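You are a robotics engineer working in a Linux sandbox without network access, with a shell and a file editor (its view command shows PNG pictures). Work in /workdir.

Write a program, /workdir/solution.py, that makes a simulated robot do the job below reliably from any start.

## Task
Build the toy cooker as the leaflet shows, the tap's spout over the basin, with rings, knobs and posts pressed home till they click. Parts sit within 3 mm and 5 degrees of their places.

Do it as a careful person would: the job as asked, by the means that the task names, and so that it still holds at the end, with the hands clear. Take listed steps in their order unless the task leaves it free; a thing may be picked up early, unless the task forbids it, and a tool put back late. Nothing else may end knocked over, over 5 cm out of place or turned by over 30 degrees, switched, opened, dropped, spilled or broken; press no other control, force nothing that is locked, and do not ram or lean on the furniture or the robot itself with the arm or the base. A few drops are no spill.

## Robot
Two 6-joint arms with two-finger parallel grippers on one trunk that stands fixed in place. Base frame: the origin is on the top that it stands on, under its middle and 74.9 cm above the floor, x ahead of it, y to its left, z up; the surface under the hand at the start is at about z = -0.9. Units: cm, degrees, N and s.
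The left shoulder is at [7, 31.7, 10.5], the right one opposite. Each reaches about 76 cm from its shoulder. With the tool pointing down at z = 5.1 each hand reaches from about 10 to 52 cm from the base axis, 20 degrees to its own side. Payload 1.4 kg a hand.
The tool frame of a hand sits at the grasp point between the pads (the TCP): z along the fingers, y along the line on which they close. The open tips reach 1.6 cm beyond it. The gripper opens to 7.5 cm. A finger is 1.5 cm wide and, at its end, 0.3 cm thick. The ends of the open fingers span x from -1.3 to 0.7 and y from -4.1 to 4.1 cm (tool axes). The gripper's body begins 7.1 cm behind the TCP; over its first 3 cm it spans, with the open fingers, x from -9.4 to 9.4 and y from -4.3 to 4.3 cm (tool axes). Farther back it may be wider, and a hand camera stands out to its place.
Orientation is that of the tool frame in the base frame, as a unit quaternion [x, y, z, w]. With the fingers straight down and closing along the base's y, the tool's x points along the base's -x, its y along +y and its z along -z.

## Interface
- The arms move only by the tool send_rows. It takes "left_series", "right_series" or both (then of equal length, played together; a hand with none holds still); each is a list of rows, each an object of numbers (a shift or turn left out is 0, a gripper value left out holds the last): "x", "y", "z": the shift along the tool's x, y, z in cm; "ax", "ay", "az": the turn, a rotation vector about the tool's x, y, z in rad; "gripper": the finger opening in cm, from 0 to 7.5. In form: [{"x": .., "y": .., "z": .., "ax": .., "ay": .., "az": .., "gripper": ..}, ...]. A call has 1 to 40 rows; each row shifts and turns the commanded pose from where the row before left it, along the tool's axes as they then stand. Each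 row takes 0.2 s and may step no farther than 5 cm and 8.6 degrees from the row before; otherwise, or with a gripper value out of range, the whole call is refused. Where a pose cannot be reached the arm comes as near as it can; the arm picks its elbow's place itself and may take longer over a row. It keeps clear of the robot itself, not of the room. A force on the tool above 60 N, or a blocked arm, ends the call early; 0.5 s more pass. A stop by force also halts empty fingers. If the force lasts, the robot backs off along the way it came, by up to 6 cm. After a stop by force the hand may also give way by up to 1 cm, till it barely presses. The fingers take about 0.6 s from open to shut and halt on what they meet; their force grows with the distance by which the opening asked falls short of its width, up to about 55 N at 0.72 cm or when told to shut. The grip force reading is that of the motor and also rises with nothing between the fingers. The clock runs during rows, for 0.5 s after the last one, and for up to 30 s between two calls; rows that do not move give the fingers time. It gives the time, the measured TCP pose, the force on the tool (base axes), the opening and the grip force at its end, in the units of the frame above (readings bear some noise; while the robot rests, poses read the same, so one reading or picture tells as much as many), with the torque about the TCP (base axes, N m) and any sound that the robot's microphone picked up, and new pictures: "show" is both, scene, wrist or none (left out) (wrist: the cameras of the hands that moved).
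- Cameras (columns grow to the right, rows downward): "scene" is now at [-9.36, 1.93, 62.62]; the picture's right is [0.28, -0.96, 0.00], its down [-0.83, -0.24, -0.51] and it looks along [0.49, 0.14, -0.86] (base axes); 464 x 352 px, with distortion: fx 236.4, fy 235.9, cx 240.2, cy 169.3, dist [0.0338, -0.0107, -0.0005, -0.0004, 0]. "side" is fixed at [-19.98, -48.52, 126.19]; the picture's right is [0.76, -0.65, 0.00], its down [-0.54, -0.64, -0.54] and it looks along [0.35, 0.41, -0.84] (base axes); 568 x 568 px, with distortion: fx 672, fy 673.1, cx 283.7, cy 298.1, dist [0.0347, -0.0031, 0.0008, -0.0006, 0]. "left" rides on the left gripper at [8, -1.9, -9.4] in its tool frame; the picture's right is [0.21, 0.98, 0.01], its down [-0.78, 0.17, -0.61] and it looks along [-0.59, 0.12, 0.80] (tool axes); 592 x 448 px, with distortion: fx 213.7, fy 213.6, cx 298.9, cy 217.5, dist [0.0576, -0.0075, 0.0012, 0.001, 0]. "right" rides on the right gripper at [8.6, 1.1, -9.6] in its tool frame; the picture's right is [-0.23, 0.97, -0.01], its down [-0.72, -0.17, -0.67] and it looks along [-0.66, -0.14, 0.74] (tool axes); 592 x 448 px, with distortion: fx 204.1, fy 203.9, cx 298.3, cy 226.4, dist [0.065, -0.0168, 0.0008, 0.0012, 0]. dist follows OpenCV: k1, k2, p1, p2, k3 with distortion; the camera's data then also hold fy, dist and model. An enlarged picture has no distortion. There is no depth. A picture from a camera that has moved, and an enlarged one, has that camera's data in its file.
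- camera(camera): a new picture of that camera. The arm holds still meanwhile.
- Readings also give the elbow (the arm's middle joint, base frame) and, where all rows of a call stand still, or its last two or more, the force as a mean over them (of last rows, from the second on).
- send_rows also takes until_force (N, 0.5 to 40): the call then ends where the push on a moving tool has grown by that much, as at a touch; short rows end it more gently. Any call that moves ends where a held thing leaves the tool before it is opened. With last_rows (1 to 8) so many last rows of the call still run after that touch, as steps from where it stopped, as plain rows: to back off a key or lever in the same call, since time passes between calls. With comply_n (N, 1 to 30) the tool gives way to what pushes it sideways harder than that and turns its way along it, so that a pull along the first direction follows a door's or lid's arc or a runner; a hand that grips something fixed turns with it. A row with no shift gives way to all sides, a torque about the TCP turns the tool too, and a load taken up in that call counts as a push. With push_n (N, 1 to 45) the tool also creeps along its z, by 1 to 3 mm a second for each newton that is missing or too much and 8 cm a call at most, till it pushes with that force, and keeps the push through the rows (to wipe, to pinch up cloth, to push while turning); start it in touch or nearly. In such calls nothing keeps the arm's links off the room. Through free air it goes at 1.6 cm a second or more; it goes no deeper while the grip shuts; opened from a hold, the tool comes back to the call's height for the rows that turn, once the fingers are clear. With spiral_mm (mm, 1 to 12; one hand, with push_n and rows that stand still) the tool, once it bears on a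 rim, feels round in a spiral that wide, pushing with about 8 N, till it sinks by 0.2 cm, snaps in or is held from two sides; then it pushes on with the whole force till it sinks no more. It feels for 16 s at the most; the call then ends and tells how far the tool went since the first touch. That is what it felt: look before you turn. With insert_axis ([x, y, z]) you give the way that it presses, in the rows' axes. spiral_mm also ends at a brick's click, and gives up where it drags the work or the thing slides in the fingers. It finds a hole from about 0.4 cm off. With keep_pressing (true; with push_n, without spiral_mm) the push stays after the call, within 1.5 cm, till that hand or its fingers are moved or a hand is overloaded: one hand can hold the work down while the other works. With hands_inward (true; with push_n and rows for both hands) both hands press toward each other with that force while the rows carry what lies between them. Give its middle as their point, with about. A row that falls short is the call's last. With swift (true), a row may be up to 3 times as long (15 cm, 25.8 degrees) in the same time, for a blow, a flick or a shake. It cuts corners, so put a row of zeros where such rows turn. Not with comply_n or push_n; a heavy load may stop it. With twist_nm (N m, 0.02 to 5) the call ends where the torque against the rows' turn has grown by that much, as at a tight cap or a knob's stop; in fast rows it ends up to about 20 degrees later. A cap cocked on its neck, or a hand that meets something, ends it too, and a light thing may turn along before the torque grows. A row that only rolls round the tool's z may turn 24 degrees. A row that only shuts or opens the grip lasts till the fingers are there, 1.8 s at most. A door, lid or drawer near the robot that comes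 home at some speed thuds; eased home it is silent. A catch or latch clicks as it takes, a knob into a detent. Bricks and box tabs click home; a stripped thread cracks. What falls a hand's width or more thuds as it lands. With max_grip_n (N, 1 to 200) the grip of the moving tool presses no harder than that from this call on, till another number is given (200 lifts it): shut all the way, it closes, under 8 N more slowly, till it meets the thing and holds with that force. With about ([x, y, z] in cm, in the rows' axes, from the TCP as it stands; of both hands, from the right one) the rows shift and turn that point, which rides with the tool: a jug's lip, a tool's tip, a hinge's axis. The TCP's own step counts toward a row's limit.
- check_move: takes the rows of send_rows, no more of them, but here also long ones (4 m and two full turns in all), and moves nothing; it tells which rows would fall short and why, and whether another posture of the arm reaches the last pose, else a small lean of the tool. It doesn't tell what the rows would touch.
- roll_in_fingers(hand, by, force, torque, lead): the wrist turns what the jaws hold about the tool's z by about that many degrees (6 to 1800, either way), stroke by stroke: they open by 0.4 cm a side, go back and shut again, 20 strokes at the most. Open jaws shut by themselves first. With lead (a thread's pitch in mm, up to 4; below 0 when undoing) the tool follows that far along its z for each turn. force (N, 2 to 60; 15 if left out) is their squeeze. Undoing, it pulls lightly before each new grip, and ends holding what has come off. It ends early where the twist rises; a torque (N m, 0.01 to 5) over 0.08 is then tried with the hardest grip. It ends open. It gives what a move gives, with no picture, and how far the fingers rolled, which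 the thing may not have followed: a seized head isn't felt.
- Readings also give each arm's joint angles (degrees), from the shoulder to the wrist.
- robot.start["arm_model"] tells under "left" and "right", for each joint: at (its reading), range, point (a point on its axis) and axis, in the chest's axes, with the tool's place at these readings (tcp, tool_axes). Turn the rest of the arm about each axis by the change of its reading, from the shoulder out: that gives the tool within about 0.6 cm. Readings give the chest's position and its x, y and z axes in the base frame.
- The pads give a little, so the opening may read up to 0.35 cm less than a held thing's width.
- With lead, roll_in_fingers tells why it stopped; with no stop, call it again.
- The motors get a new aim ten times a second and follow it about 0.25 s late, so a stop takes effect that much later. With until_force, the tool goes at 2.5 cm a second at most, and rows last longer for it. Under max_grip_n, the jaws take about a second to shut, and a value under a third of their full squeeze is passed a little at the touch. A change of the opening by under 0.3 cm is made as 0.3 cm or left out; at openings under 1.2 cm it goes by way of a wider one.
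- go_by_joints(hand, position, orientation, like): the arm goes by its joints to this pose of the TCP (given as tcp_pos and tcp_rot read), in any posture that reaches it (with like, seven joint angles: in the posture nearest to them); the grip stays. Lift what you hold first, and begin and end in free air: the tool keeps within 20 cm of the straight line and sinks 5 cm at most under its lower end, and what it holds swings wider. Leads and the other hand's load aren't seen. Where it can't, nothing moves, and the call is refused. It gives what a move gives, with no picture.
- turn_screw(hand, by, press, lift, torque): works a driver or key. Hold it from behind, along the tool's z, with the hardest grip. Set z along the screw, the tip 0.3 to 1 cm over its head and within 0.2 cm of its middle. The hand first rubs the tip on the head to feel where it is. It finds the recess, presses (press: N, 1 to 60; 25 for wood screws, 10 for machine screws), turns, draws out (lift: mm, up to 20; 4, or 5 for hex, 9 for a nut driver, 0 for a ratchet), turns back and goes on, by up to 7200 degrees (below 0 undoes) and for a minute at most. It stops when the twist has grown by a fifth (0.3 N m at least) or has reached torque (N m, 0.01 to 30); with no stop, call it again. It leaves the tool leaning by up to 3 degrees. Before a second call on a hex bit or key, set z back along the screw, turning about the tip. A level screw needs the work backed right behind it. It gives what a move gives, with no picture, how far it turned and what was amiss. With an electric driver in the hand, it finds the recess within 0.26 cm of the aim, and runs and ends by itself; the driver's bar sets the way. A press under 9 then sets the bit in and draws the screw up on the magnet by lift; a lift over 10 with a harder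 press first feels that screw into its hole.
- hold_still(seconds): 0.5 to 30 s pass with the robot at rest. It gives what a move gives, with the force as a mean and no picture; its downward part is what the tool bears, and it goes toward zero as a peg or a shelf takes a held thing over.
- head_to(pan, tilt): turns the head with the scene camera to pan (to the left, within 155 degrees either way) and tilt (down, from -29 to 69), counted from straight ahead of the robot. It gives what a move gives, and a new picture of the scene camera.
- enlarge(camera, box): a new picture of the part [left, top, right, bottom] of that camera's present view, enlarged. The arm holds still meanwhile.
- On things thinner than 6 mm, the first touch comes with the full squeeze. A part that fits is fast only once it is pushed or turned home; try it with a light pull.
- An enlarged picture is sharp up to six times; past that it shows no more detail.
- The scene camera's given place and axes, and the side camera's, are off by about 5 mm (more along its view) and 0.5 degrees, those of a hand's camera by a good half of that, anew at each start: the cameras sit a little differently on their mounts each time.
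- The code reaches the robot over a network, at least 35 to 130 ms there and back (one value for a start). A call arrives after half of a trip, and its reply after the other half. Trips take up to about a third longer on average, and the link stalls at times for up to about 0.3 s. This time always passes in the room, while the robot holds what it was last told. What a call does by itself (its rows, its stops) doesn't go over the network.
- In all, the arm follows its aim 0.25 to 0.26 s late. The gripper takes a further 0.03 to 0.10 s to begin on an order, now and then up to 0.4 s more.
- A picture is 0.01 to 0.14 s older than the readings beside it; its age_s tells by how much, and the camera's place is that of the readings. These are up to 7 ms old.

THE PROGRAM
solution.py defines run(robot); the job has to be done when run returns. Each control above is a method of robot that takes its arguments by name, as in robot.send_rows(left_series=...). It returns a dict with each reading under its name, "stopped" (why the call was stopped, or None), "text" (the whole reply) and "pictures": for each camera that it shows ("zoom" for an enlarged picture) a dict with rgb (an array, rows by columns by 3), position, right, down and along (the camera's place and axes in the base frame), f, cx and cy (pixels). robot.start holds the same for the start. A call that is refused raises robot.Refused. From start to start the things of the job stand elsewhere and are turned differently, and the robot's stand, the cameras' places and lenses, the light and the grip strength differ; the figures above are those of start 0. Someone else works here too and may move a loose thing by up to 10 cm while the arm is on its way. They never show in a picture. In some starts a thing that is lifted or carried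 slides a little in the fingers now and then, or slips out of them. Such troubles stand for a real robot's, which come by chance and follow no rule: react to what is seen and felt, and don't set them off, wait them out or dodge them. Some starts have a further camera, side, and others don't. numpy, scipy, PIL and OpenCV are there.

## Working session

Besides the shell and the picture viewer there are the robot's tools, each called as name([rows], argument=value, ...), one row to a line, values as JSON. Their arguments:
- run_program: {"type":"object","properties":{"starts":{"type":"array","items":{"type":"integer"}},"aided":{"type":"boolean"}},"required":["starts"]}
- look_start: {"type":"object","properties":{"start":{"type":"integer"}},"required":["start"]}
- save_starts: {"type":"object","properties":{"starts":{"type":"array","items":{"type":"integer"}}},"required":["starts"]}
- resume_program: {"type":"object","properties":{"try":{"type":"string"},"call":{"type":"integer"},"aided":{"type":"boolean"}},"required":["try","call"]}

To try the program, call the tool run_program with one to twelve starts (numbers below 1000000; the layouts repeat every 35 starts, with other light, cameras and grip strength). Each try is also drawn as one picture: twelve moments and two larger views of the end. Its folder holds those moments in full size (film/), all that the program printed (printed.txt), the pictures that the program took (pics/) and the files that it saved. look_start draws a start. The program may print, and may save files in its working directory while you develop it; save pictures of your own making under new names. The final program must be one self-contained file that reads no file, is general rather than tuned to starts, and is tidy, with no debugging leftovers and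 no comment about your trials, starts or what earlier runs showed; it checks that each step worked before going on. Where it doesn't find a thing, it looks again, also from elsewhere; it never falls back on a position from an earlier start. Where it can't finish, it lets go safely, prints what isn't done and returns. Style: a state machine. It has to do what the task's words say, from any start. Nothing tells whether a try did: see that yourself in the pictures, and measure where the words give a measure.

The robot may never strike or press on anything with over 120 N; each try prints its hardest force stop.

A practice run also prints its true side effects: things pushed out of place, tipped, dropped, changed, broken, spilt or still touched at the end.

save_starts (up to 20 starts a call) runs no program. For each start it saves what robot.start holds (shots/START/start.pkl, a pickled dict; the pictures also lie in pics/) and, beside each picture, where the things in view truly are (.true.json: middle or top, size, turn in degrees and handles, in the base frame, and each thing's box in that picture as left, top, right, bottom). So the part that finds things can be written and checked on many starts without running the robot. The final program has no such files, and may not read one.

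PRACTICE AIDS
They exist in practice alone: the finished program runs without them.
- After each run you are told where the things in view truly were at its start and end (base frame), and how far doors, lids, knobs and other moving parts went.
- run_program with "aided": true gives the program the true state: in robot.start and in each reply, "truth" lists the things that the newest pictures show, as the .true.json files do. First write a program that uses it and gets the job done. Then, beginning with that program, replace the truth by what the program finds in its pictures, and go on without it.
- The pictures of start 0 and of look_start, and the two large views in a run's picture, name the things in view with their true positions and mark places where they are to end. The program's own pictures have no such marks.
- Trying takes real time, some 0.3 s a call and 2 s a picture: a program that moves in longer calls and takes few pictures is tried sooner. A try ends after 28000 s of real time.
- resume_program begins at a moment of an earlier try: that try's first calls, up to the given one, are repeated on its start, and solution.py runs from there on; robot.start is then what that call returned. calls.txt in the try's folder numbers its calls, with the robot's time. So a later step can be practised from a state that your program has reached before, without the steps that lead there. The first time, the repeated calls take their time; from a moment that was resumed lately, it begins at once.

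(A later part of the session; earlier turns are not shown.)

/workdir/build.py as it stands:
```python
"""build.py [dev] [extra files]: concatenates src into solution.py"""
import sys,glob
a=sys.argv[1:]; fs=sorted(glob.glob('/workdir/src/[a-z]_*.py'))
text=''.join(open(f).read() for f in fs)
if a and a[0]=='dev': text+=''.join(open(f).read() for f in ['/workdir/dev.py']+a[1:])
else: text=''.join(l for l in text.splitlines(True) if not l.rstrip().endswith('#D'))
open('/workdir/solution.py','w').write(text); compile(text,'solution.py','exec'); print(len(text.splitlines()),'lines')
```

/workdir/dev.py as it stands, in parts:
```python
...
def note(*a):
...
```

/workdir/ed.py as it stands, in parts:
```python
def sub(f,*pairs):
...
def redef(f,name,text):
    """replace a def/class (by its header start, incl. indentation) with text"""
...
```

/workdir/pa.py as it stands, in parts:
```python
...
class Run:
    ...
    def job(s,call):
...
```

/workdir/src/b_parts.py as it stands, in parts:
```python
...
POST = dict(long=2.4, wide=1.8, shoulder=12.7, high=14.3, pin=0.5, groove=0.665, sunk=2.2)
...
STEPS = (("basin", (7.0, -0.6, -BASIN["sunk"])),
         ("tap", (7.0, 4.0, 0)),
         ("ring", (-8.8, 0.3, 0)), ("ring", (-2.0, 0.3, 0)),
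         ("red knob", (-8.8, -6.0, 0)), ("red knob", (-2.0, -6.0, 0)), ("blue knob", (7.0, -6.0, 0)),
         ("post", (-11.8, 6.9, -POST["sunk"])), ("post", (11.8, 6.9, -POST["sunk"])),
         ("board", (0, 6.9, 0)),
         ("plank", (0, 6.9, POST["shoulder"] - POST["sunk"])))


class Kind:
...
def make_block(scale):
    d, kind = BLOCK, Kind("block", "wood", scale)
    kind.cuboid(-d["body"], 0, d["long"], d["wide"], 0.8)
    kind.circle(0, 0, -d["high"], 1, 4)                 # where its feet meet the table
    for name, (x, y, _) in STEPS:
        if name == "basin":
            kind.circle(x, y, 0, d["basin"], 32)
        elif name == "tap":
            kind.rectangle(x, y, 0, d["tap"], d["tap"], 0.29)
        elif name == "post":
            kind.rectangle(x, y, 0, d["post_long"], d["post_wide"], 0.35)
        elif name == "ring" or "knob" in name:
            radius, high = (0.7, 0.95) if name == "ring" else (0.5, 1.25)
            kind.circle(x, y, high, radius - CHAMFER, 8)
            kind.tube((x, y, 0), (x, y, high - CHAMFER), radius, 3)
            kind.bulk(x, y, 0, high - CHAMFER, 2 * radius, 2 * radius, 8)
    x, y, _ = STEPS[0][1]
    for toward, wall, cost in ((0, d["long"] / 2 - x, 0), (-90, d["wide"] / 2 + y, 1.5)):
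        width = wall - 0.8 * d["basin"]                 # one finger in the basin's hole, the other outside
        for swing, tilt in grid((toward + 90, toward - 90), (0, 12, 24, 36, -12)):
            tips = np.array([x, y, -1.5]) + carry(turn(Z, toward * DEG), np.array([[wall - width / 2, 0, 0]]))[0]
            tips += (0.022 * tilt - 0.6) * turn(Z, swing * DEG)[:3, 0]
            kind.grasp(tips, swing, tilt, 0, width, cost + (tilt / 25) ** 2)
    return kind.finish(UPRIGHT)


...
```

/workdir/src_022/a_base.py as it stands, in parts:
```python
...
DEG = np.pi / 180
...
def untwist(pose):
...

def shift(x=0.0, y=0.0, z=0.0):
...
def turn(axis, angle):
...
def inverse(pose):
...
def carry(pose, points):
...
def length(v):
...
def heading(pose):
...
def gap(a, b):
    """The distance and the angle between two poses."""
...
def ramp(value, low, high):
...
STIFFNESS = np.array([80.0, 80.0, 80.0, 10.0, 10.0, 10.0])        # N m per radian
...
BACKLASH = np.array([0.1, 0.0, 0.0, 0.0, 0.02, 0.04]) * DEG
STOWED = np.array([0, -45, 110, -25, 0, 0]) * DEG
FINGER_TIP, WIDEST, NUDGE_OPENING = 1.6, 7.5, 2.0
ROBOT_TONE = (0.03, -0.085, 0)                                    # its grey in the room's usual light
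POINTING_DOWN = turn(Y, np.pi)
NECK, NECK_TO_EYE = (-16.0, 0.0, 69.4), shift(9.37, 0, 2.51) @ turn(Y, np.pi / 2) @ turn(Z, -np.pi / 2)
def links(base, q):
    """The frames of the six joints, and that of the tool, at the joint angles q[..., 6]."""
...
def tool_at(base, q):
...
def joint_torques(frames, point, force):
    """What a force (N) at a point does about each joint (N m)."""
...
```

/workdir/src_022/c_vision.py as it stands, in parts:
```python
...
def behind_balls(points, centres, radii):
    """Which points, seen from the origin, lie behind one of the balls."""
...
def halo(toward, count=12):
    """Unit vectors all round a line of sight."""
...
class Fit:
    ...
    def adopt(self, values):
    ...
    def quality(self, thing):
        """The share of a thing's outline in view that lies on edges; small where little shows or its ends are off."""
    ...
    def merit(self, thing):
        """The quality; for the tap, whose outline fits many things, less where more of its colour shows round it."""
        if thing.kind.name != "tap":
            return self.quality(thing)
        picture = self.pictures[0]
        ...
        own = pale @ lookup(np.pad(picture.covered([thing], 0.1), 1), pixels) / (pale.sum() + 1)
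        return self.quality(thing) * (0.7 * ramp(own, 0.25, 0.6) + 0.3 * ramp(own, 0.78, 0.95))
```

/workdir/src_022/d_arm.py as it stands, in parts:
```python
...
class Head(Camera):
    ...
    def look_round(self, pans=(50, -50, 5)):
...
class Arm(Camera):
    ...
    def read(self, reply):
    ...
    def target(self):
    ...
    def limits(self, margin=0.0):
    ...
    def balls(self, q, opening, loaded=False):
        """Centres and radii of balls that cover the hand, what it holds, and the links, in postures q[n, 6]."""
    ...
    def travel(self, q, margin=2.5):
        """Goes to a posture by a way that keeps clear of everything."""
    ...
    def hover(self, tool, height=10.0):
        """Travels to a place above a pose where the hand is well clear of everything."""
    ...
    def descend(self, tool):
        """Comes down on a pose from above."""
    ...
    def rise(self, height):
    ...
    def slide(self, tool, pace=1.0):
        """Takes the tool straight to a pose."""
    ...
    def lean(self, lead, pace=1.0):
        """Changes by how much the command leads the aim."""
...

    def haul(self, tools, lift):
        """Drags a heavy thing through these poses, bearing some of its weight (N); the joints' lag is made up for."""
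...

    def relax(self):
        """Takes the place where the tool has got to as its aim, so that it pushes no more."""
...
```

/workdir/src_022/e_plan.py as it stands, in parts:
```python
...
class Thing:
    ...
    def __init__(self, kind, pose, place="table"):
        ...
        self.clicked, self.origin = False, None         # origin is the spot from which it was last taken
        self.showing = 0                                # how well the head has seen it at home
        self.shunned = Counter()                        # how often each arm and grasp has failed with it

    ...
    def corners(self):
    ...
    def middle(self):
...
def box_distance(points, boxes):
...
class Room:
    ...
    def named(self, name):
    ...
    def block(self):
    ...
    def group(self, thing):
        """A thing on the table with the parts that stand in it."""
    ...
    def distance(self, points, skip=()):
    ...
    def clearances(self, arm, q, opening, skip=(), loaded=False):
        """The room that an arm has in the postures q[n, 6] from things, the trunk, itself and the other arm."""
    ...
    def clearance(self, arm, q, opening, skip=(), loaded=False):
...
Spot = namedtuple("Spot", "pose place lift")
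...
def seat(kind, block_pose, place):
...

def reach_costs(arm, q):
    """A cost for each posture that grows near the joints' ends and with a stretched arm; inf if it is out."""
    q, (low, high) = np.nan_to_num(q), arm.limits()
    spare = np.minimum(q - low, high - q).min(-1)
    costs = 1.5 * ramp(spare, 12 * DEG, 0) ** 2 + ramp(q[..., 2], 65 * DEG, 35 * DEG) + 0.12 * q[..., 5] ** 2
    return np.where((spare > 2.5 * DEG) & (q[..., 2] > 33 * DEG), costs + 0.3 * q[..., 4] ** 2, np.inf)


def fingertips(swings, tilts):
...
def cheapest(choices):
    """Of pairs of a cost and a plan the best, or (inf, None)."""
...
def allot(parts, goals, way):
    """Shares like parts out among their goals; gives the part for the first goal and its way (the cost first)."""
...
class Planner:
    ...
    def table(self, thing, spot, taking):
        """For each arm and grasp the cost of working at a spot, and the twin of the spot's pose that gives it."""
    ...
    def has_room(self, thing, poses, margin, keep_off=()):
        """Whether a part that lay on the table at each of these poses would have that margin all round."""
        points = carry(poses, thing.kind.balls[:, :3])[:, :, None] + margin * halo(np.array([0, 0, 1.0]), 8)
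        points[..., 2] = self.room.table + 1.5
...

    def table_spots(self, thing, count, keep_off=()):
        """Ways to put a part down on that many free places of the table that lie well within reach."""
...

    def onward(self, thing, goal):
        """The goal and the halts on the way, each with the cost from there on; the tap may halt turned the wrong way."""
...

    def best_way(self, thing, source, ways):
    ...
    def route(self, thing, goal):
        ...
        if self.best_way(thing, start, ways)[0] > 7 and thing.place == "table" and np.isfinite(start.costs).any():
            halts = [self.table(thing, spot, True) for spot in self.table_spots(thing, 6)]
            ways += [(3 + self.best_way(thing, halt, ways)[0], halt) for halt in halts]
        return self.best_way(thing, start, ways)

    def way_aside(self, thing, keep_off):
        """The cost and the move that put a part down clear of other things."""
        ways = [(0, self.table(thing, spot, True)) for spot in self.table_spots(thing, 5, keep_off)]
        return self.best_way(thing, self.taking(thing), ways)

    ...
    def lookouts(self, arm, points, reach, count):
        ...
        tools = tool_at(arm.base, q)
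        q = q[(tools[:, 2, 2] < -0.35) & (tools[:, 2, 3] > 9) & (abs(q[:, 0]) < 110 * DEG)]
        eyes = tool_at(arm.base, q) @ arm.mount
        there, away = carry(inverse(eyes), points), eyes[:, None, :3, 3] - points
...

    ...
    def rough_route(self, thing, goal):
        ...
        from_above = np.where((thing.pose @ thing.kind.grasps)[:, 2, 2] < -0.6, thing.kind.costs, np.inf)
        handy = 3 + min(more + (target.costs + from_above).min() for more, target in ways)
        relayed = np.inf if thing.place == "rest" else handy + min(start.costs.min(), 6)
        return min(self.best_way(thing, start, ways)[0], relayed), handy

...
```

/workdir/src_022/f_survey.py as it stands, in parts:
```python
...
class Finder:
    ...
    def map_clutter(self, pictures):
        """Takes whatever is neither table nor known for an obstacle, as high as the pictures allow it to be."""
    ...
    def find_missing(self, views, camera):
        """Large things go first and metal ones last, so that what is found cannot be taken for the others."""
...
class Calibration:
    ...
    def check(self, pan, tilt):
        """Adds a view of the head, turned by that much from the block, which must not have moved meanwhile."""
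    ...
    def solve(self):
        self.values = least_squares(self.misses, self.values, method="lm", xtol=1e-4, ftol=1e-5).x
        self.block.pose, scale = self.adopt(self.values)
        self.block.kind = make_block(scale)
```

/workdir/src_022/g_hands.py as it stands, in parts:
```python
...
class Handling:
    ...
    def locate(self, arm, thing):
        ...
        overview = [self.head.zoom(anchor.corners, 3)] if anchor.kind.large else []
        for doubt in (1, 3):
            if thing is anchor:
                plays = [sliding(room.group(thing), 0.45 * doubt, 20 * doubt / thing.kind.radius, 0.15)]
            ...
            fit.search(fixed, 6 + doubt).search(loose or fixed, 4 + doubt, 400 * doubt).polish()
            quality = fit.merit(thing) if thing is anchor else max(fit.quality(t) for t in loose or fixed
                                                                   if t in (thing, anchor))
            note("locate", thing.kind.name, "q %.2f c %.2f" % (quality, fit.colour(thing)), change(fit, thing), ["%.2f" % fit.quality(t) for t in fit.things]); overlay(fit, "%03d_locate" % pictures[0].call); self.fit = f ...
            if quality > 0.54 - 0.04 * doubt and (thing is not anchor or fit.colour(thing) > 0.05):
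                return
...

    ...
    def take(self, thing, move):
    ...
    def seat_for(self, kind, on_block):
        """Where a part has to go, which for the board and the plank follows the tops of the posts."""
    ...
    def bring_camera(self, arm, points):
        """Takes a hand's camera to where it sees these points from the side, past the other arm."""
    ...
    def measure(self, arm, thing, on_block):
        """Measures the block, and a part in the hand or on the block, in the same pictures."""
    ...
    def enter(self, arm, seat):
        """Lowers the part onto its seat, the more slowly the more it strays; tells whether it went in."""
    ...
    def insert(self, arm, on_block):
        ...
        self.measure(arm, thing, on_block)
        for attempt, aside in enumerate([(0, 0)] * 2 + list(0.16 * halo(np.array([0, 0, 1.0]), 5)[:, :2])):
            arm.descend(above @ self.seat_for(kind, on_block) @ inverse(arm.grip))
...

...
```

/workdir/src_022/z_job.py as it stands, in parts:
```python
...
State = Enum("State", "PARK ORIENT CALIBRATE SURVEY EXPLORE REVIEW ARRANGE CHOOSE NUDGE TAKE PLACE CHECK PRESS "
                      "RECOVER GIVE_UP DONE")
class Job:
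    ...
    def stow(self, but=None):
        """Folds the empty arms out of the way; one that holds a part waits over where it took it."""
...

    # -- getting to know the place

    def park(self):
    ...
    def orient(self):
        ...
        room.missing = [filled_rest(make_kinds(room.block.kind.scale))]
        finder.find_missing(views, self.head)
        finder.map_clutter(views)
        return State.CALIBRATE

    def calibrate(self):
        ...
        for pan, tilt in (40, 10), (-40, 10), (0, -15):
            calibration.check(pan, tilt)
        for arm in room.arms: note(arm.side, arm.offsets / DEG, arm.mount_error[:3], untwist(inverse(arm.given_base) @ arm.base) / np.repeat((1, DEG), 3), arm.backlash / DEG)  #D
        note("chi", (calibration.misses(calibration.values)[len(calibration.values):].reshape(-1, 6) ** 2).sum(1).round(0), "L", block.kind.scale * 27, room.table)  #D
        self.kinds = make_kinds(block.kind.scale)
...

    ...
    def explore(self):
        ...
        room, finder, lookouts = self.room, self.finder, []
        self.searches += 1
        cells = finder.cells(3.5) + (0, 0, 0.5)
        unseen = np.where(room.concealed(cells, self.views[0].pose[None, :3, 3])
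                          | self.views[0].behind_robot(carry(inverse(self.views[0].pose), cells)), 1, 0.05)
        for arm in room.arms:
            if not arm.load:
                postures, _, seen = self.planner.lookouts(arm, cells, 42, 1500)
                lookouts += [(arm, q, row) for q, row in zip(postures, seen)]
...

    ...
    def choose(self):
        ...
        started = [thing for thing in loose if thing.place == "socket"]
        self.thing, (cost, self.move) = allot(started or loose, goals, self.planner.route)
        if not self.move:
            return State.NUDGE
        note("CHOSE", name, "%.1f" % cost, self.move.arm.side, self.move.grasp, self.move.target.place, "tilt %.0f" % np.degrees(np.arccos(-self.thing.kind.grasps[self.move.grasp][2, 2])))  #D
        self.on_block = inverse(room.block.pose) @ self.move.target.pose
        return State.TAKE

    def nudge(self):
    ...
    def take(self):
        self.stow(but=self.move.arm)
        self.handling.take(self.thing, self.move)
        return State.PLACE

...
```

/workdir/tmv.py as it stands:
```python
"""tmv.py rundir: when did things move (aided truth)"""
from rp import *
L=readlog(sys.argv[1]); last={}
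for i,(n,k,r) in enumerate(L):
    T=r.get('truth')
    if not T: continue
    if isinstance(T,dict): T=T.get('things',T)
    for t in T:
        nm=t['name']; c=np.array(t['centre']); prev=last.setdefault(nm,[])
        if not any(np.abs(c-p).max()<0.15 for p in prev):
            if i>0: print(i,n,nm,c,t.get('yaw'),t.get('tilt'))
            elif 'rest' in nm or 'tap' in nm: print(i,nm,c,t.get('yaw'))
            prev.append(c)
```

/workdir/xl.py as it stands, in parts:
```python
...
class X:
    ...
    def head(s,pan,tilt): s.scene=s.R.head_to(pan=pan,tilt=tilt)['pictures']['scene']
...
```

```bash
cd /workdir && grep -n "CHOSE red\|TROUBLE" runs/022_start86/notes.txt | cut -c1-100; ./nt 022_start86 395 470 | cut -c1-125 | grep -v 'enter \[[^ ]* [^ ]* [01]\.[2-9]' | head -40
```

```text
227:[334 54] CHOSE red knob 2.0 right 1 home tilt 8
266:[385 57] CHOSE red knob 4.6 right 5 home tilt 40
392:[564 66] TROUBLE the red knob does not go in
[396 58] at grasp [0.05 0.17 0.09 -0.15 0.16 0.33]
[397 58] width 2.7 2.82 [0.08 0.17 0.1 -0.27 0.25 0.19]
[405 58] measure q 0.74 0.45 n 297 70 blk [0.11 -0.03 0.03 -0.06 0.05 -0.26] part [-0.02 0.01 0.11 0.13 0.01 0.04]
[405 59] measure q 0.74 0.42 n 297 76 blk [0.11 -0.03 0.03 -0.07 0.05 -0.25] part [-0.29 -0.49 0.12 -9.23 5.49 0.03]
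[409 59] measure q 0.79 0.52 n 267 70 blk [-0.06 0.02 0.01 -0.08 0.04 0.16] part [-0.02 0.01 0.01 0.13 0.03 0.07]
[409 60] measure q 0.78 0.43 n 269 74 blk [-0.06 0.02 0.01 -0.07 0.04 0.16] part [-0.24 -0.4 0.01 -9.05 5.49 -0.02]
[411 60] enter [0.06 0.06 1.08 -0.09 -0.16 -0. ] 0.20 [-0.1 -0.6 0.7]
[420 60] enter [0.05 -0. 0.05 0.11 -0.16 0.05] 0.13 [2.8 2.3 1. ]
[421 60] enter [0.05 -0.02 -0.18 0.17 0.28 -0.19] 0.21 [1.2 1.4 2.9]
[422 60] enter [0.06 0. -0.18 -0.01 -0.31 -0.18] 0.49 [0.9 1.4 3.1]
[423 60] enter [0.05 0.04 -0.21 -0.04 -0.47 0.1 ] 0.76 [-0.4 -1.1 3. ]
[424 60] enter [0.05 -0.01 -0.24 -0.16 -0.42 0.01] 1.03 [-0.7 -2.2 4.5]
[425 60] enter [0.05 -0.01 -0.24 -0.15 -0.44 0. ] 1.33 [-1.8 -1.6 5.8]
[433 61] measure q 0.80 0.54 n 265 72 blk [0. -0.03 -0. -0.03 0.04 0.02] part [-0.03 -0.04 -0.02 -0.18 0.15 0.01]
[433 61] measure q 0.80 0.45 n 267 72 blk [0. -0.03 -0. -0.03 0.04 0.02] part [-0.25 -0.41 -0.03 -9.12 5.52 -0.07]
[434 61] enter [0.06 -0.02 1.1 -0.2 0.09 0.02] 0.15 [-0.1 0.4 0.4]
[440 61] enter [-0.06 -0.07 0.16 0.02 0.29 -0.23] 0.19 [-0.8 -0.4 -0.6]
[441 61] enter [-0.03 -0.07 0.16 -0.05 0.39 -0.03] 0.26 [0. 0.1 0. ]
[442 61] enter [-0.04 -0.04 -0.27 -0.05 -0.03 0.02] 0.00 [0.7 0.7 0.6]
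[443 61] enter [-0.05 -0.02 -0.27 -0.16 -0.27 0.03] 0.29 [0. 0.7 2.4]
[444 61] enter [-0.04 0.02 -0.31 -0.03 -0.19 0.02] 0.56 [-1.2 -1.7 2.8]
[445 61] enter [-0.04 0.02 -0.32 -0.03 -0.19 0.02] 0.85 [-0.9 -1.5 4.4]
[446 61] enter [-0.07 0.03 -0.34 -0.14 -0.23 -0.02] 1.13 [-3.9 -5.9 2.5]
[447 61] enter [-0.06 0.06 -0.33 -0.07 -0.29 0.04] 1.43 [-2.3 -4.1 5.8]
[455 62] measure q 0.79 0.51 n 265 72 blk [0.01 0.02 -0. -0. 0. 0. ] part [0. 0.03 0.01 -0.24 0.21 0.03]
[455 62] measure q 0.76 0.44 n 265 74 blk [0.01 0.02 -0. 0.01 0.01 0.01] part [-0.27 -0.45 0.02 -9.15 5.55 -0.04]
[456 62] enter [0.02 -0.13 1.13 0.06 0.11 0.12] 0.18 [0. 0.3 1. ]
[457 62] enter [-0.03 -0.15 1.03 0.03 0.3 0. ] 0.16 [-0.2 0.5 0.8]
[464 62] enter [-0.01 -0. -0.15 -0.18 0.04 -0.11] 0.13 [-1.9 -3.5 -1.7]
[465 62] enter [0.03 0.04 -0.2 -0.09 0.08 -0.03] 0.38 [1.2 1.8 2.7]
[466 62] enter [0.03 0.06 -0.23 -0.13 0.07 0.2 ] 0.65 [-0.3 -0.6 7.1]
[467 62] enter [0.04 0.03 -0.21 -0.1 -0.47 0.11] 0.95 [-0.5 0.9 5.9]
[468 62] enter [0.03 0.03 -0.25 -0.06 -0.65 0.13] 1.21 [-2.3 -3.1 4.7]
[469 62] enter [0.04 0.03 -0.26 -0.06 -0.65 0.13] 1.50 [-3.1 -3.6 5.7]
```

```bash
cd /workdir && ./nt 022_start74 | grep -v 'confirm\|FOUND\|review' | grep -B7 -A1 STOPPED | cut -c1-110 | head -30;  python3 tmv.py runs/022_start74 | grep -i block | head -40 | awk 'NR%3==0'
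```

```text
[140 54] haul [1.07 0.19 -0.66 0.06 2.32 0.61] 14.7 5.23 [0.6 -3.3 7.4]
[141 54] haul [0.86 0.13 -0.62 0.05 2.17 0.36] 15.1 5.19 [-3.6 -3.8 7.5]
[142 54] haul [0.82 0.13 -0.6 0.29 2.07 0.34] 15.6 5.19 [-3.4 -4.7 10. ]
[146 55] drag [0.53 2.29 -25.65] [-1.95 -0.25 -1.11 1.82 1.44 -17.78] 4.64 [-0.6 0.4 1.7]
[148 55] haul [0.38 0.16 0.24 0.27 0.17 5.36] 2.7 4.6 [2.9 0.1 -5.4]
[149 55] haul [-0.55 0.01 0.14 0.7 -2.03 4.76] 5.2 4.64 [3.8 1.1 -3.8]
[150 55] haul [-0.97 -0.11 0.08 1.1 -2.34 3.92] 8.6 4.68 [3.9 2.6 -3. ]
[151 55] STOPPED stopped in row 7 (left hand): the held thing left the tool; the commanded pose is now the mea
[151 55] TROUBLE stopped in row 7 (left hand): the held thing left the tool; the commanded pose is now the mea
--
[184 72] haul [0.6 1.61 -0.56 -4.22 1.91 -0.23] 14.0 4.41 [12.6 3.1 -1.9]
[185 72] haul [0.61 1.01 -0.86 -3.46 1.89 -1.17] 15.9 4.37 [14.8 1.7 -3. ]
[186 72] haul [1.1 0.96 -0.82 -2.59 2.07 -0.52] 17.0 4.37 [16. 4.5 -0.7]
[187 72] haul [0.88 0.77 -0.78 -2.24 1.76 -0.36] 18.5 4.37 [15.6 4.9 1.8]
[188 72] haul [0.81 0.73 -0.74 -2.02 1.63 -0.36] 19.9 4.37 [16.1 5.4 3.5]
[192 72] drag [1.19 2.95 -9.81] [-0.03 0.19 -1.2 -2.6 2.4 -7.2 ] 4.25 [1.3 -1.4 0.6]
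[194 72] haul [0.37 0.35 0.33 0.26 0.51 3.56] 2.5 4.25 [-0.3 3.2 -9.2]
[195 72] STOPPED stopped in row 8 (left hand): the held thing left the tool; the commanded pose is now the mea
[195 72] TROUBLE stopped in row 8 (left hand): the held thing left the tool; the commanded pose is now the mea
128 send_rows toy cooker block [32.2 18.8  3.6] -69.0 0
132 send_rows toy cooker block [32.  17.9  3.6] -54.0 0
135 send_rows toy cooker block [31.8 17.2  3.6] -46.0 0
150 send_rows toy cooker block [31.7 17.8  3.6] -26.0 0
182 send_rows toy cooker block [31.4 15.9  4.5] -30.0 4
185 send_rows toy cooker block [27.  12.6  3.6] -32.0 0
```

```bash
cd /workdir && ./py <<'E'
from pa import *
R=Run('022_start53'); j=R.job(93); room=j.room; a=room.arms[0]
cells=j.finder.cells(2)+(0,0,1); cells=cells[(length(cells[:,:2]-(6,30))<56)&(cells[:,0]>3)]
def hid(q,pan):
    eye=(shift(*NECK)@turn(Z,pan*DEG)@turn(Y,56*DEG)@NECK_TO_EYE)[:3,3]
    c,r=a.balls(np.array(q)[None]*DEG,7.5); return behind_balls(cells-eye,c[0]-eye,r+2.5)
h0=hid([0,-45,110,-25,0,0],50); print(len(cells),h0.sum())
for q in ([-45,-45,110,-25,0,0],[-65,-45,110,-25,0,0],[-85,-45,110,-25,0,0],[-110,-45,110,-25,0,0],[-65,-25,110,-25,0,0],[-65,-10,90,-25,0,0],[-50,0,80,-25,0,0],[-50,15,60,-25,0,0],[-65,15,60,-25,0,0],[0,0,80,-25,0,0],[-30,0,90,-25,0,0],[40,-45,110,-25,0,0]):
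    h=hid(q,50); c,r=a.balls(np.array(q)[None]*DEG,7.5)
    print(q,h.sum(),(h&h0).sum(),room.clearances(a,np.array(q)[None]*DEG,7.5).ravel().round(),tool_at(a.base,np.array(q)*DEG)[:3,3].round(), (c[0,:,0]+r).max().round())
E
```

```text
985 343
[-45, -45, 110, -25, 0, 0] 352 319 [ 7.  7. 24.  6. 16.] [21. 14. 61.] 25.0
[-65, -45, 110, -25, 0, 0] 378 328 [ 7.  7. 24.  6. 16.] [15. 10. 61.] 19.0
[-85, -45, 110, -25, 0, 0] 598 340 [ 7.  5. 24.  7. 16.] [ 7.  8. 60.] 13.0
[-110, -45, 110, -25, 0, 0] 567 291 [ 7.  0. 24.  8. 16.] [-2.  9. 60.] 17.0
[-65, -25, 110, -25, 0, 0] 602 343 [ 7.  7. 24. 60. 16.] [22. -4. 51.] 26.0
[-65, -10, 90, -25, 0, 0] 511 292 [ 7.  7. 24. 82. 16.] [24. -9. 57.] 28.0
[-50, 0, 80, -25, 0, 0] 379 215 [ 7.  7. 24. 99. 16.] [36. -6. 57.] 40.0
[-50, 15, 60, -25, 0, 0] 288 87 [  7.   7.  24. 121.  12.] [ 39. -10.  60.] 43.0
[-65, 15, 60, -25, 0, 0] 363 102 [  7.   7.  24. 122.   1.] [ 27. -17.  60.] 32.0
[0, 0, 80, -25, 0, 0] 304 216 [ 7.  7. 24. 98. 16.] [53. 30. 58.] 54.0
[-30, 0, 90, -25, 0, 0] 342 207 [  7.   7.  24. 107.  16.] [49.  5. 50.] 52.0
[40, -45, 110, -25, 0, 0] 368 313 [ 7.  7. 24.  5. 16.] [22. 44. 61.] 26.0
```

```bash
cd /workdir && sed -n 112,128p src/a_base.py && cat ed.py && ./py <<'E'
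from ed import *
sub('a','STOWED = np.array([0, -45, 110, -25, 0, 0]) * DEG\n','''STOWED = np.array([0, -45, 110, -25, 0, 0]) * DEG
REACHING_ACROSS = {"left": np.array([-50, 15, 60, -25, 0, 0]) * DEG, "right": np.array([50, 15, 60, -25, 0, 0]) * DEG}
''')
sub('z','''    # -- getting to know the place
''','''    def look_behind_arms(self):
        """Has the head look for what is missing where the folded arms hide the table."""
        for arm in self.room.arms:
            q = REACHING_ACROSS[arm.side]
            if self.room.missing and not arm.load and self.room.clearance(arm, q[None], arm.opening) > 5:
                arm.travel(q, 5)
                self.finder.find_missing(self.head.look_round([-q[0] / DEG]), self.head)
                arm.travel(STOWED, 5)

    # -- getting to know the place
''','''        finder.find_missing(views, self.head)
        finder.map_clutter(views)
''','''        finder.find_missing(views, self.head)
        self.look_behind_arms()
        finder.map_clutter(views)
''','''        self.searches += 1
''','''        self.searches += 1
        self.look_behind_arms()
''','''            if not arm.load:
                postures, _, seen''','''            if room.missing and not arm.load:
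                postures, _, seen''')
sub('e','''        q = q[(tools[:, 2, 2] < -0.35) & (tools[:, 2, 3] > 9) & (abs(q[:, 0]) < 110 * DEG)]
''','''        lowest = 22 if any(len(group) > 1 for group in self.room.missing) else 9        # posts may stand anywhere
        q = q[(tools[:, 2, 2] < -0.35) & (tools[:, 2, 3] > lowest) & (abs(q[:, 0]) < 110 * DEG)]
''')
E
```

```text
JOINT_AXES = (Z, Y, Y, Y, Z, X)
JOINT_LOW = np.array([-148, -88, 2, -88, -88, -118]) * DEG
JOINT_HIGH = np.array([148, 118, 175, 88, 88, 118]) * DEG
STIFFNESS = np.array([80.0, 80.0, 80.0, 10.0, 10.0, 10.0])        # N m per radian
SAG = np.array([0.0, 0.04, 0.08, 0.3, 0.9, 0.0]) * DEG            # bending that the readings miss, per N m
BACKLASH = np.array([0.1, 0.0, 0.0, 0.0, 0.02, 0.04]) * DEG
STOWED = np.array([0, -45, 110, -25, 0, 0]) * DEG
FINGER_TIP, WIDEST, NUDGE_OPENING = 1.6, 7.5, 2.0
ROBOT_TONE = (0.03, -0.085, 0)                                    # its grey in the room's usual light
POINTING_DOWN = turn(Y, np.pi)
NECK, NECK_TO_EYE = (-16.0, 0.0, 69.4), shift(9.37, 0, 2.51) @ turn(Y, np.pi / 2) @ turn(Z, -np.pi / 2)


def links(base, q):
    """The frames of the six joints, and that of the tool, at the joint angles q[..., 6]."""
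    steps = (base, shift(SHOULDER_OUT), shift(z=UPPER_ARM) @ turn(Y, -np.pi / 2),
             shift(FOREARM[0], 0, FOREARM[1]), shift(WRIST_LINK), np.eye(4))
def sub(f,*pairs):
    import glob
    p=glob.glob('/workdir/src/'+f+'*')[0] if len(f)==1 else f; s=open(p).read()
    for a,b in zip(pairs[::2],pairs[1::2]):
        assert s.count(a)==1,(f,a,s.count(a)); s=s.replace(a,b)
    open(p,'w').write(s)
def redef(f,name,text):
    """replace a def/class (by its header start, incl. indentation) with text"""
    import glob,re
    p=glob.glob('/workdir/src/'+f+'*')[0]; L=open(p).read().split('\n')
    i=[k for k,l in enumerate(L) if l.startswith(name)]; assert len(i)==1,(name,i); i=i[0]
    ind=len(name)-len(name.lstrip()); j=i+1
    while j<len(L) and (not L[j].strip() or len(L[j])-len(L[j].lstrip())>ind): j+=1
    while not L[j-1].strip(): j-=1
    new=text.strip('\n').split('\n') if text.strip() else []
    if not new:
        while j<len(L) and not L[j].strip() and not L[i-1].strip(): i-=1
    open(p,'w').write('\n'.join(L[:i]+new+L[j:]))
```

```bash
cd /workdir && ./py <<'E'
from ed import *
sub('z','''                arm.travel(q, 5)
                self.finder.find_missing(self.head''','''                arm.travel(q, 5)
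                self.finder.refuted = {}
                self.finder.find_missing(self.head''')
redef('e','def reach_costs','''
def reach_costs(arm, q):
    """A cost for each posture that grows near the joints' ends and with a stretched arm; inf if it is out."""
    q, (low, high) = np.nan_to_num(q), arm.limits()
    spare, elbow = np.minimum(q - low, high - q).min(-1) / DEG, q[..., 2] / DEG
    costs = 1.5 * ramp(spare, 12, 0) ** 2 + 7 * ramp(spare, 3.5, 1) + ramp(elbow, 65, 35) + 7 * ramp(elbow, 35, 28)
    return np.where((spare > 1) & (elbow > 28), costs + 0.3 * q[..., 4] ** 2 + 0.12 * q[..., 5] ** 2, np.inf)
''')
redef('e','    def onward','''
    def turned_seats(self, thing):
        """Halts of the tap in its hole with the spout turned the wrong way."""
        goal = seat(thing.kind, self.room.block.pose, TAP_STEP[1])
        return [self.table(thing, Spot(pose, "socket", goal.lift), False)
                for pose in goal.pose @ turn(Z, np.array([90, 180, 270]) * DEG)
                if thing.kind.name == "tap" and max(gap(pose, thing.pose)) > 0.7]

    def onward(self, thing, goal):
        """The goal and the halts on the block, each with the cost from there on."""
        ways = [(0, self.table(thing, goal, False))]
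        for halt in 2 * self.turned_seats(thing):
            ways.append((3 + self.best_way(thing, halt, ways)[0], halt))
        return ways

    def relays(self, thing, ways):
        """Halts on the table, each with the cost from there on by one of these ways."""
        halts = [self.table(thing, spot, True) for spot in self.table_spots(thing, 6)]
        return [(3 + self.best_way(thing, halt, ways)[0], halt) for halt in halts]
''')
sub('e','''            halts = [self.table(thing, spot, True) for spot in self.table_spots(thing, 6)]
            ways += [(3 + self.best_way(thing, halt, ways)[0], halt) for halt in halts]
''','''            ways += self.relays(thing, ways)
''','''        ways = [(0, self.table(thing, spot, True)) for spot in self.table_spots(thing, 5, keep_off)]
        return''','''        ways = [(3, self.table(thing, spot, True)) for spot in self.table_spots(thing, 5, keep_off)]
        ways += [(0, halt) for halt in self.turned_seats(thing) if thing.place == "socket"]
        return''','''        handy = 3 + min(more + (target.costs + from_above).min() for more, target in ways)
''','''        handy = 3 + (ways[0][1].costs + from_above).min()
        if thing.kind.name == "tap":
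            handy = cheapest(self.relays(thing, ways))[0]
''')
sub('b','''         ("plank", (0, 6.9, POST["shoulder"] - POST["sunk"])))
''','''         ("plank", (0, 6.9, POST["shoulder"] - POST["sunk"])))
BASIN_STEP, TAP_STEP = STEPS[:2]
''','x, y, _ = STEPS[0][1]','x, y, _ = BASIN_STEP[1]')
sub('z','''        self.thing, (cost, self.move) = allot(started or loose, goals, self.planner.route)
''','''        self.thing, (cost, self.move) = allot(started or loose, goals, self.planner.route)
        for tap in room.named("tap"):
            if name == "basin" and tap in room.group(room.block) and gap(tap.pose, room.block.pose)[1] < 45 * DEG:
                self.done.pop(TAP_STEP, None)           # its spout is in the basin's way
                self.thing, tap.place = tap, "socket"
                cost, self.move = self.planner.way_aside(tap, [])
''','''        self.stow(but=self.move.arm)
        self.handling.take(self.thing, self.move)
''','''        self.thing.takes += 1
        if self.thing.takes > 2 * self.PATIENCE:
            return State.GIVE_UP
        self.stow(but=self.move.arm)
        self.handling.take(self.thing, self.move)
''')
sub('e','''        self.showing = 0                                # how well the head has seen it at home
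''','''        self.showing, self.takes = 0, 0                 # how well the head has seen it at home; how often it was taken
''')
sub('c','''        if thing.kind.name != "tap":
            return self.quality(thing)''','''        if thing.kind.name != "tap" or thing.place == "socket":
            return self.quality(thing)''')
sub('f','''        self.block.pose, scale = self.adopt(self.values)
        self.block.kind = make_block(scale)''','''        self.block.pose, scale = self.adopt(self.values)
        self.block.kind = make_block(scale)

    def weed_out(self):
        """Drops, one by one, the sightings that do not agree with the others."""
        for _ in range(3):
            misses = length(self.misses(self.values)[len(self.values):].reshape(-1, 6))
            if misses.max() > 3.3:
                own, i = [(own, i) for own in self.sightings.values() for i in range(len(own))][misses.argmax()]
                del own[i]
                self.solve()
        self.adopt(self.values)''')
sub('z','''            calibration.check(pan, tilt)
''','''            calibration.check(pan, tilt)
        calibration.weed_out()
''')
E
grep -h "chi" runs/02[2]*/notes.txt runs/018*/notes.txt | sed 's/.*chi \[//; s/\].*//' | awk '{m=0; for(i=1;i<=NF;i++) if($i+0>m) m=$i+0; printf "%d ",m}'; echo; grep -h "locate" runs/022*/notes.txt runs/018*/notes.txt | sed 's/.*locate //; s/ knob//' | awk '{print $1,$3}' | sort | awk '{a[$1]=a[$1]" "$2; n[$1]++} END{for(k in a) print k, n[k], substr(a[k],1,170)}'
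```

```text
3 1 2 1 6 29 3 11 11 2 3 11 3 7 34 16 5 5 3 2 7 2 
basin 54  0.00 0.04 0.71 0.73 0.74 0.75 0.75 0.76 0.77 0.77 0.77 0.77 0.77 0.77 0.78 0.78 0.78 0.79 0.79 0.79 0.79 0.79 0.79 0.79 0.79 0.79 0.79 0.79 0.79 0.79 0.79 0.80 0.80 0.80
board 22  0.77 0.79 0.80 0.82 0.82 0.82 0.83 0.83 0.83 0.83 0.83 0.83 0.84 0.84 0.85 0.86 0.86 0.86 0.87 0.87 0.88 0.90
block 45  0.13 0.70 0.71 0.71 0.73 0.73 0.74 0.74 0.74 0.74 0.76 0.76 0.76 0.76 0.76 0.77 0.77 0.77 0.77 0.78 0.78 0.78 0.78 0.79 0.79 0.79 0.80 0.80 0.80 0.81 0.81 0.81 0.81 0.81
red 65  0.44 0.44 0.53 0.57 0.58 0.60 0.62 0.63 0.63 0.63 0.63 0.64 0.64 0.64 0.64 0.64 0.64 0.64 0.64 0.64 0.64 0.64 0.65 0.65 0.65 0.65 0.65 0.65 0.65 0.65 0.65 0.65 0.65 0.65
plank 34  0.11 0.36 0.53 0.53 0.58 0.64 0.69 0.70 0.72 0.73 0.73 0.73 0.74 0.74 0.76 0.77 0.77 0.77 0.78 0.78 0.78 0.79 0.80 0.80 0.81 0.84 0.85 0.86 0.87 0.87 0.89 0.89 0.89 0.90
ring 62  0.71 0.71 0.71 0.71 0.71 0.72 0.72 0.72 0.72 0.72 0.72 0.72 0.72 0.72 0.73 0.73 0.73 0.73 0.73 0.73 0.73 0.73 0.73 0.73 0.74 0.74 0.74 0.74 0.74 0.74 0.74 0.74 0.74 0.74
tap 116  0.04 0.22 0.22 0.29 0.31 0.32 0.33 0.33 0.34 0.34 0.34 0.35 0.36 0.36 0.36 0.37 0.37 0.37 0.37 0.37 0.40 0.40 0.41 0.42 0.44 0.44 0.47 0.48 0.50 0.51 0.52 0.53 0.54 0.55
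post 66  0.56 0.61 0.63 0.63 0.65 0.66 0.66 0.68 0.69 0.69 0.70 0.71 0.72 0.73 0.73 0.73 0.75 0.75 0.75 0.75 0.75 0.76 0.76 0.76 0.76 0.76 0.77 0.77 0.77 0.77 0.78 0.78 0.78 0.78
blue 38  0.41 0.41 0.43 0.44 0.44 0.44 0.44 0.44 0.63 0.63 0.63 0.63 0.63 0.63 0.63 0.64 0.64 0.64 0.64 0.64 0.64 0.64 0.64 0.64 0.64 0.65 0.65 0.65 0.65 0.66 0.66 0.66 0.66 0.66
```

```bash
cd /workdir && grep "locate" runs/022*/notes.txt runs/018*/notes.txt | sed 's/ knob//; s/runs.//; s/.notes.txt//; s/  */ /g' | awk '$6<0.56 && !($1 ~ /022_start54/)' | cut -c1-110 | awk '!s[$1]++'
```

```text
022_start53:[365 109] locate tap q 0.53 c 0.93 [ 0.16 -0.13 0.03 0. 0. 1.56] ['0.75']
022_start55:[188 58] locate basin q 0.00 c 0.00 [-0.02 -0.03 -0. 0. 0. 0. ] ['0.00']
022_start55:[267 65] locate tap q 0.55 c 0.93 [ 0.12 -0.08 -0.04 -0. 0. 0.88] ['0.79']
022_start55:[270 66] locate tap q 0.41 c 0.75 [-0.14 0.05 0.08 0. -0. -0.69] ['1.01']
022_start55:[289 72] locate tap q 0.54 c 0.92 [ 0.19 -0.19 -0.02 -0. 0. 0.48] ['0.77']
022_start56:[140 44] locate tap q 0.22 c 0.84 [ 0.16 -0.08 -0.05 0. 0. 0.61] ['0.68']
022_start56:[161 50] locate tap q 0.37 c 0.84 [ 0.19 -0.12 -0.06 -0. 0. 0.46] ['0.67']
022_start56:[238 59] locate tap q 0.47 c 0.41 [-0.06 0.08 -0.02 -1.35 0.29 -0.32] ['0.74', '0.47']
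022_start72:[247 83] locate tap q 0.44 c 0.74 [ 0.05 -0.06 0.17 -0. 0. 1.94] ['0.84']
022_start74:[146 54] locate block q 0.13 c 0.89 [-0.59 -0.26 -0.06 0. 0. 0. ] ['0.13']
018_start38:[137 41] locate tap q 0.04 c 0.01 [-0.45 -0.15 -0.01 0. -0. -2.24] ['0.04']
018_start44:[557 114] locate red q 0.44 c 0.81 [-0.15 0.09 0.05 0. 0. 0. ] ['0.44']
018_start44:[561 114] locate red q 0.53 c 0.81 [0.05 0.02 0.05 0. 0. 0. ] ['0.53']
018_start44:[845 132] locate plank q 0.53 c 0.75 [-0.31 -0.03 0.05 0. 0. 0.12] ['0.53']
018_start44:[919 139] locate plank q 0.11 c 0.11 [-0.01 0.11 0.03 0.06 -0.1 0.66] ['0.76', '0.11']
018_start45:[434 73] locate blue q 0.44 c 0.80 [-0.21 0.09 0.05 0. 0. 0. ] ['0.44']
018_start45:[437 73] locate blue q 0.41 c 0.80 [0.04 0.03 0.01 0. 0. 0. ] ['0.41']
018_start45:[455 78] locate blue q 0.44 c 0.80 [-0.24 0.1 0.02 0. 0. 0. ] ['0.44']
018_start45:[459 78] locate blue q 0.44 c 0.80 [0.04 0. 0. 0. 0. 0. ] ['0.44']
018_start49:[123 95] locate basin q 0.04 c 0.31 [-1.64 0.76 -0.13 0. 0. 0. ] ['0.04']
018_start50:[134 66] locate plank q 0.53 c 0.65 [0.09 0.15 0.04 0. 0. 0.05] ['0.53']
018_start50:[280 90] locate tap q 0.40 c 0.77 [ 0.02 -0.02 -0.07 0. -0. -0.01] ['0.40']
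018_start50:[302 96] locate tap q 0.52 c 0.74 [ 0.12 -0.05 0.09 0. -0. -0.27] ['0.52']
018_start50:[306 96] locate tap q 0.51 c 0.66 [ 0.03 -0.03 0.05 0. 0. -0.15] ['0.51']
018_start50:[339 101] locate tap q 0.50 c 0.67 [ 0.03 -0.09 0.09 -0. 0. -0.49] ['0.50']
018_start50:[361 107] locate tap q 0.48 c 0.63 [-0. 0.14 0.07 -0. -0. 0.01] ['0.48']
```

```bash
cd /workdir && ./py <<'E'
from ed import *
sub('g','''        for doubt in (1, 3):
''','''        for doubt, least in (1, 0.5), (3, 0.45), (1, 0.35):
''','''            quality = fit.merit(thing) if thing is anchor else max(fit.quality(t) for t in loose or fixed
                                                                   if t in (thing, anchor))
''','''            quality = max(fit.merit(t) + fit.quality(t) for t in loose or fixed if t in (thing, anchor)) / 2
''','quality > 0.54 - 0.04 * doubt and','quality > least and')
E
grep "look tap\|recall tap" runs/022*/notes.txt | sed 's/runs.022_start//; s/.notes.txt//; s/  */ /g' | awk '$NF>0.25 && $NF<0.56' | cut -c1-60 | tr '\n' ';'; ./mc 3 400 022_56:84,278
```

```text
56:[84 33] look tap [55.9 5.92] 0.37;56:[256 64] look tap [55.9 5.92] 0.37;56:[278 79] look tap [23.93 82.86] 0.29;56:[359 128] look tap [55.9 5.92] 0.42;56:[362 130] look tap [59.9 6.92] 0.34;56:[371 132] recall tap 0.42;56:[374 136] look tap [55.9 5.92] 0.39;56:[384 137] recall tap 0.41;56:[387 142] look tap [56.9 5.92] 0.36;56:[388 143] look tap [59.9 6.92] 0.43;56:[398 145] recall tap 0.41;56:[401 149] look tap [57.9 5.92] 0.43;72:[84 33] look tap [60.76 -6.16] 0.31;72:[85 35] look tap [56.77 -6.16] 0.29;80:[224 70] look tap [39.56 44.25] 0.50;80:[257 80] look tap [35.46 37.08] 0.55;80:[284 89] look tap [26.25 37.08] 0.50;80:[285 90] look tap [23.17 35.04] 0.46;80:[317 101] look tap [32.39 42.2 ]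 0.49;80:[321 104] look tap [32.39 39.13] 0.51;80:[348 112] look tap [40.58 42.2 ] 0.52;80:[351 114] look tap [38.53 39.13] 0.51;
```

View /workdir/v/a.png

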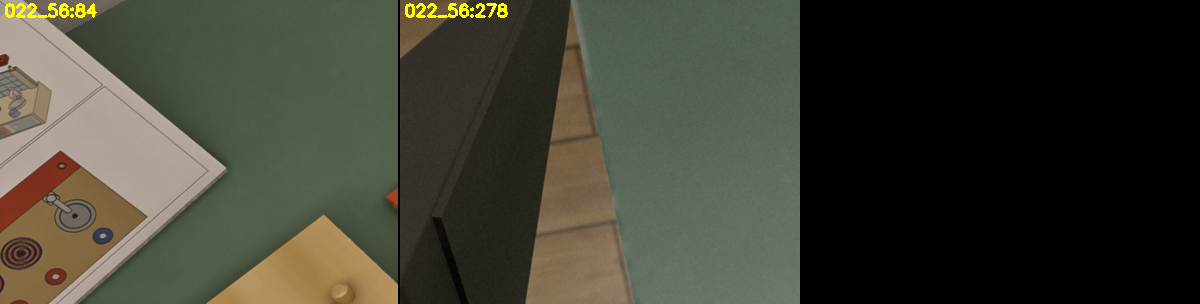

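```bash
cd /workdir && ./py <<'E'
from pa import *
for d in sorted(glob.glob('/workdir/runs/022*')):
    R=Run(d); f=[x for x in R.snaps if 'ARRANGE' in x][0]; j=G['restore'](f,None)
    t=[t for t in R.L[0][2]['truth'] if t['name']=='leaflet'][0]; l=j.room.named('leaflet')
    print(d[-2:],[((x.middle-t['centre']).round(1),round(np.degrees(heading(x.pose))-t['yaw']),round(x.kind.scale*42-t['size'][0],1)) for x in l], os.popen("grep 'SIZED leaf' %s/notes.txt | awk '{printf $5\" \"}'"%d).read())
E
cat tleaf.py
```

```text
52 [(array([-0.8,  0.4,  0.2]), -1, -0.4)] 0.48 0.52 
53 [(array([ 0.1, -0.7, -0.2]), 0, -0.9)] 0.62 0.64 
54 [(array([-0.1, -0.6, -0.2]), 0, -0.9)] 0.73 0.73 
55 [(array([-0.1,  0.2, -0.1]), -1, -0.4)] 0.71 0.70 
56 [(array([0.3, 2.6, 1.1]), 0, 3.6)] 0.48 0.73 
57 [(array([ 0.3,  0. , -0.2]), 0, -0.6)] 0.63 0.59 
58 [(array([-0.1, -0.1, -0.1]), -1, -0.7)] 0.56 0.54 
72 [(array([ 0.7,  0.5, -0.5]), 0, -1.7)] 0.55 0.56 
74 [(array([-0.3, -0.4, -0.1]), 0, -0.7)] 0.67 0.67 
80 [(array([-0.4, -0.5,  0.1]), -1, -0.5)] 0.60 0.62 
84 [(array([ 0.1, -0.3, -0.2]), 0, -0.7)] 0.59 0.51 
86 [(array([-0.1,  0.1, -0.1]), 1, -0.1)] 0.63 0.63 
from fd import *
from tr import truth
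for d in sorted(glob.glob('/workdir/runs/01[5-8]_start*')):
    try: R=Run(d)
    except Exception as e: continue
    if R.base: continue
    s=int(d.split('start')[1])%35
    hs=[i for i in range(30) if R.L[i][0]=='head_to' and abs(R.L[i][1]['tilt']-56)<.1][:3]
    job=R.job(30); views=[R.pic(i) for i in hs]; F=job.finder; job.room.things=job.room.named('block')
    kind=make_leaflet(1.0); t=[x for x in truth(s) if x['name']=='leaflet']
    if not t: continue
    t=t[0]; t0=time.time()
    C=F.candidates([Thing(kind,np.eye(4))],kind.lies,views,F.cells(2),4)
    print(d[-11:],' | '.join('%4.1f %4.0f'%(length(p[:2,3]-t['centre'][:2]),(np.degrees(heading(p))-t['yaw']+180)%360-180) for p in C),'inset %.1f'%job.room.inset(Thing(make_leaflet(t['size'][0]/42),shift(*t['centre'])@turn(Z,t['yaw']*DEG)).corners).min(),'%.1f'%(time.time()-t0))
```

```bash
cd /workdir && ./py <<'E'
from pa import *
R=Run('022_start56')
for c in (366,380,394):
    j=R.job(c)
    for t in j.room.named('tap'): print(c,t.middle.round(1),j.room.distance(carry(t.pose,t.kind.skin)+(0,0,.5),[t]).min(), [round(box_distance(carry(inverse(o.pose)@t.pose,t.kind.skin),o.kind.boxes).min(),1) for o in j.room.named('leaflet')])
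    for g in j.room.missing: t=g[0]; print(c,'missing',t.middle.round(1), [round(box_distance(carry(inverse(o.pose)@t.pose,t.kind.skin),o.kind.boxes).min(),1) for o in j.room.named('leaflet')])
E
grep "SIZED leaf" runs/022_start56/notes.txt; ./mc 3 400 022_56:13,72,73
```

```text
366 missing [57.6  6.9  0.8] [np.float64(-0.4)]
380 missing [57.6  6.9  0.8] [np.float64(-0.4)]
394 missing [57.6  6.9  0.8] [np.float64(-0.4)]
[16 2] SIZED leaflet 0.48 [(array([55.65, 28.09]), np.float64(0.918))]
[74 24] SIZED leaflet 0.73 [(array([56.71, 29.8 ]), np.float64(1.02))]
```

```bash
cd /workdir && ./py <<'E'
from ed import *
sub('c','''        """The quality; for the tap, whose outline fits many things, less where more of its colour shows round it."""''','''        """The quality; for the tap, whose outline fits many things, less amid its own colour or at another thing."""''',
'''        return self.quality(thing) * (0.7 * ramp(own, 0.25, 0.6) + 0.3 * ramp(own, 0.78, 0.95))''',
'''        apart = all(box_distance(carry(inverse(other.pose) @ thing.pose, thing.kind.skin), other.kind.boxes).min() > 0.3
                    for other in self.others[1:])
        return self.quality(thing) * (0.7 * ramp(own, 0.25, 0.6) + 0.3 * ramp(own, 0.78, 0.95)) * (0.65, 1)[apart]''')
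sub('d','''    def haul(self, tools, lift):''','''    def wiggle(self, point):
        """Tugs at a point to all sides in turn, till what the hand bears down on slips off its chamfer."""
        lead, before = self.lead, self.held_up
        for pull in 2.5 * np.vstack([halo(UP, 6), (0, 0, 0)]):
            pull *= self.held_up > before - 0.35
            self.lean(lead + joint_torques(links(self.base, self.q), point, pull) / STIFFNESS, 0.6)
            note("  wiggle", pull, untwist(inverse(self.target) @ self.tool) / np.repeat((1, DEG), 3), "%.2f" % self.held_up, self.force)  #D
            if not pull.any():
                break

    def haul(self, tools, lift):''')
sub('a','POINTING_DOWN = turn(Y, np.pi)','UP, POINTING_DOWN = np.array([0, 0, 1.0]), turn(Y, np.pi)')
sub('e','halo(np.array([0, 0, 1.0]), 8)','halo(UP, 8)')
sub('g','halo(np.array([0, 0, 1.0]), 5)','halo(UP, 5)')
E
ls runs/022_start57/st | grep PLACE | head -4;  ls runs/022_start86/st | grep PLACE | sed -n 5,7p
cat > x5.py <<'E'
def PATCH(job):
    h=job.handling; arm=job.move.arm; on=job.on_block; thing=arm.load; kind=thing.kind; above=shift(z=kind.entry+1.1)
    arm.hover(above@h.seat_for(kind,on)@inverse(arm.grip),4); h.measure(arm,thing,on)
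    arm.descend(above@h.seat_for(kind,on)@inverse(arm.grip))
    if kind.name=='tap': h.bring_camera(job.room.other(arm),thing.corners[:8])
    for bias in [(0,0),(0,0),(.12,0),(0,.12),(-.12,0),(0,-.12),(.17,.17),(-.17,.17),(-.17,-.17),(.17,-.17),(0,0)]:
        arm.descend(above@h.seat_for(kind,on)@inverse(arm.grip)); h.measure(arm,thing,on)
        seat=h.seat_for(kind,on); ok=h.enter(arm,shift(*bias)@seat); z=lambda:(thing.pose-seat)[2,3]-kind.entry; z0=z()
        if not ok: arm.wiggle((shift(z=kind.entry)@seat)[:3,3])
        note('TRIAL',bias,ok,'%.2f %.2f'%(z0,z()),(inverse(seat)@thing.pose)[:2,3])
        arm.relax(); arm.slide(shift(z=(above@seat-thing.pose)[2,3])@arm.target); arm.rise(1)
    raise SystemExit
E
echo "RESUME='/workdir/runs/022_start57/st/0181_PLACE.pkl'" > r.py; python3 build.py dev r.py x5.py
```

```text
0096_PLACE.pkl
0149_PLACE.pkl
0181_PLACE.pkl
0411_PLACE.pkl
0345_PLACE.pkl
0399_PLACE.pkl
0573_PLACE.pkl
2669 lines
```

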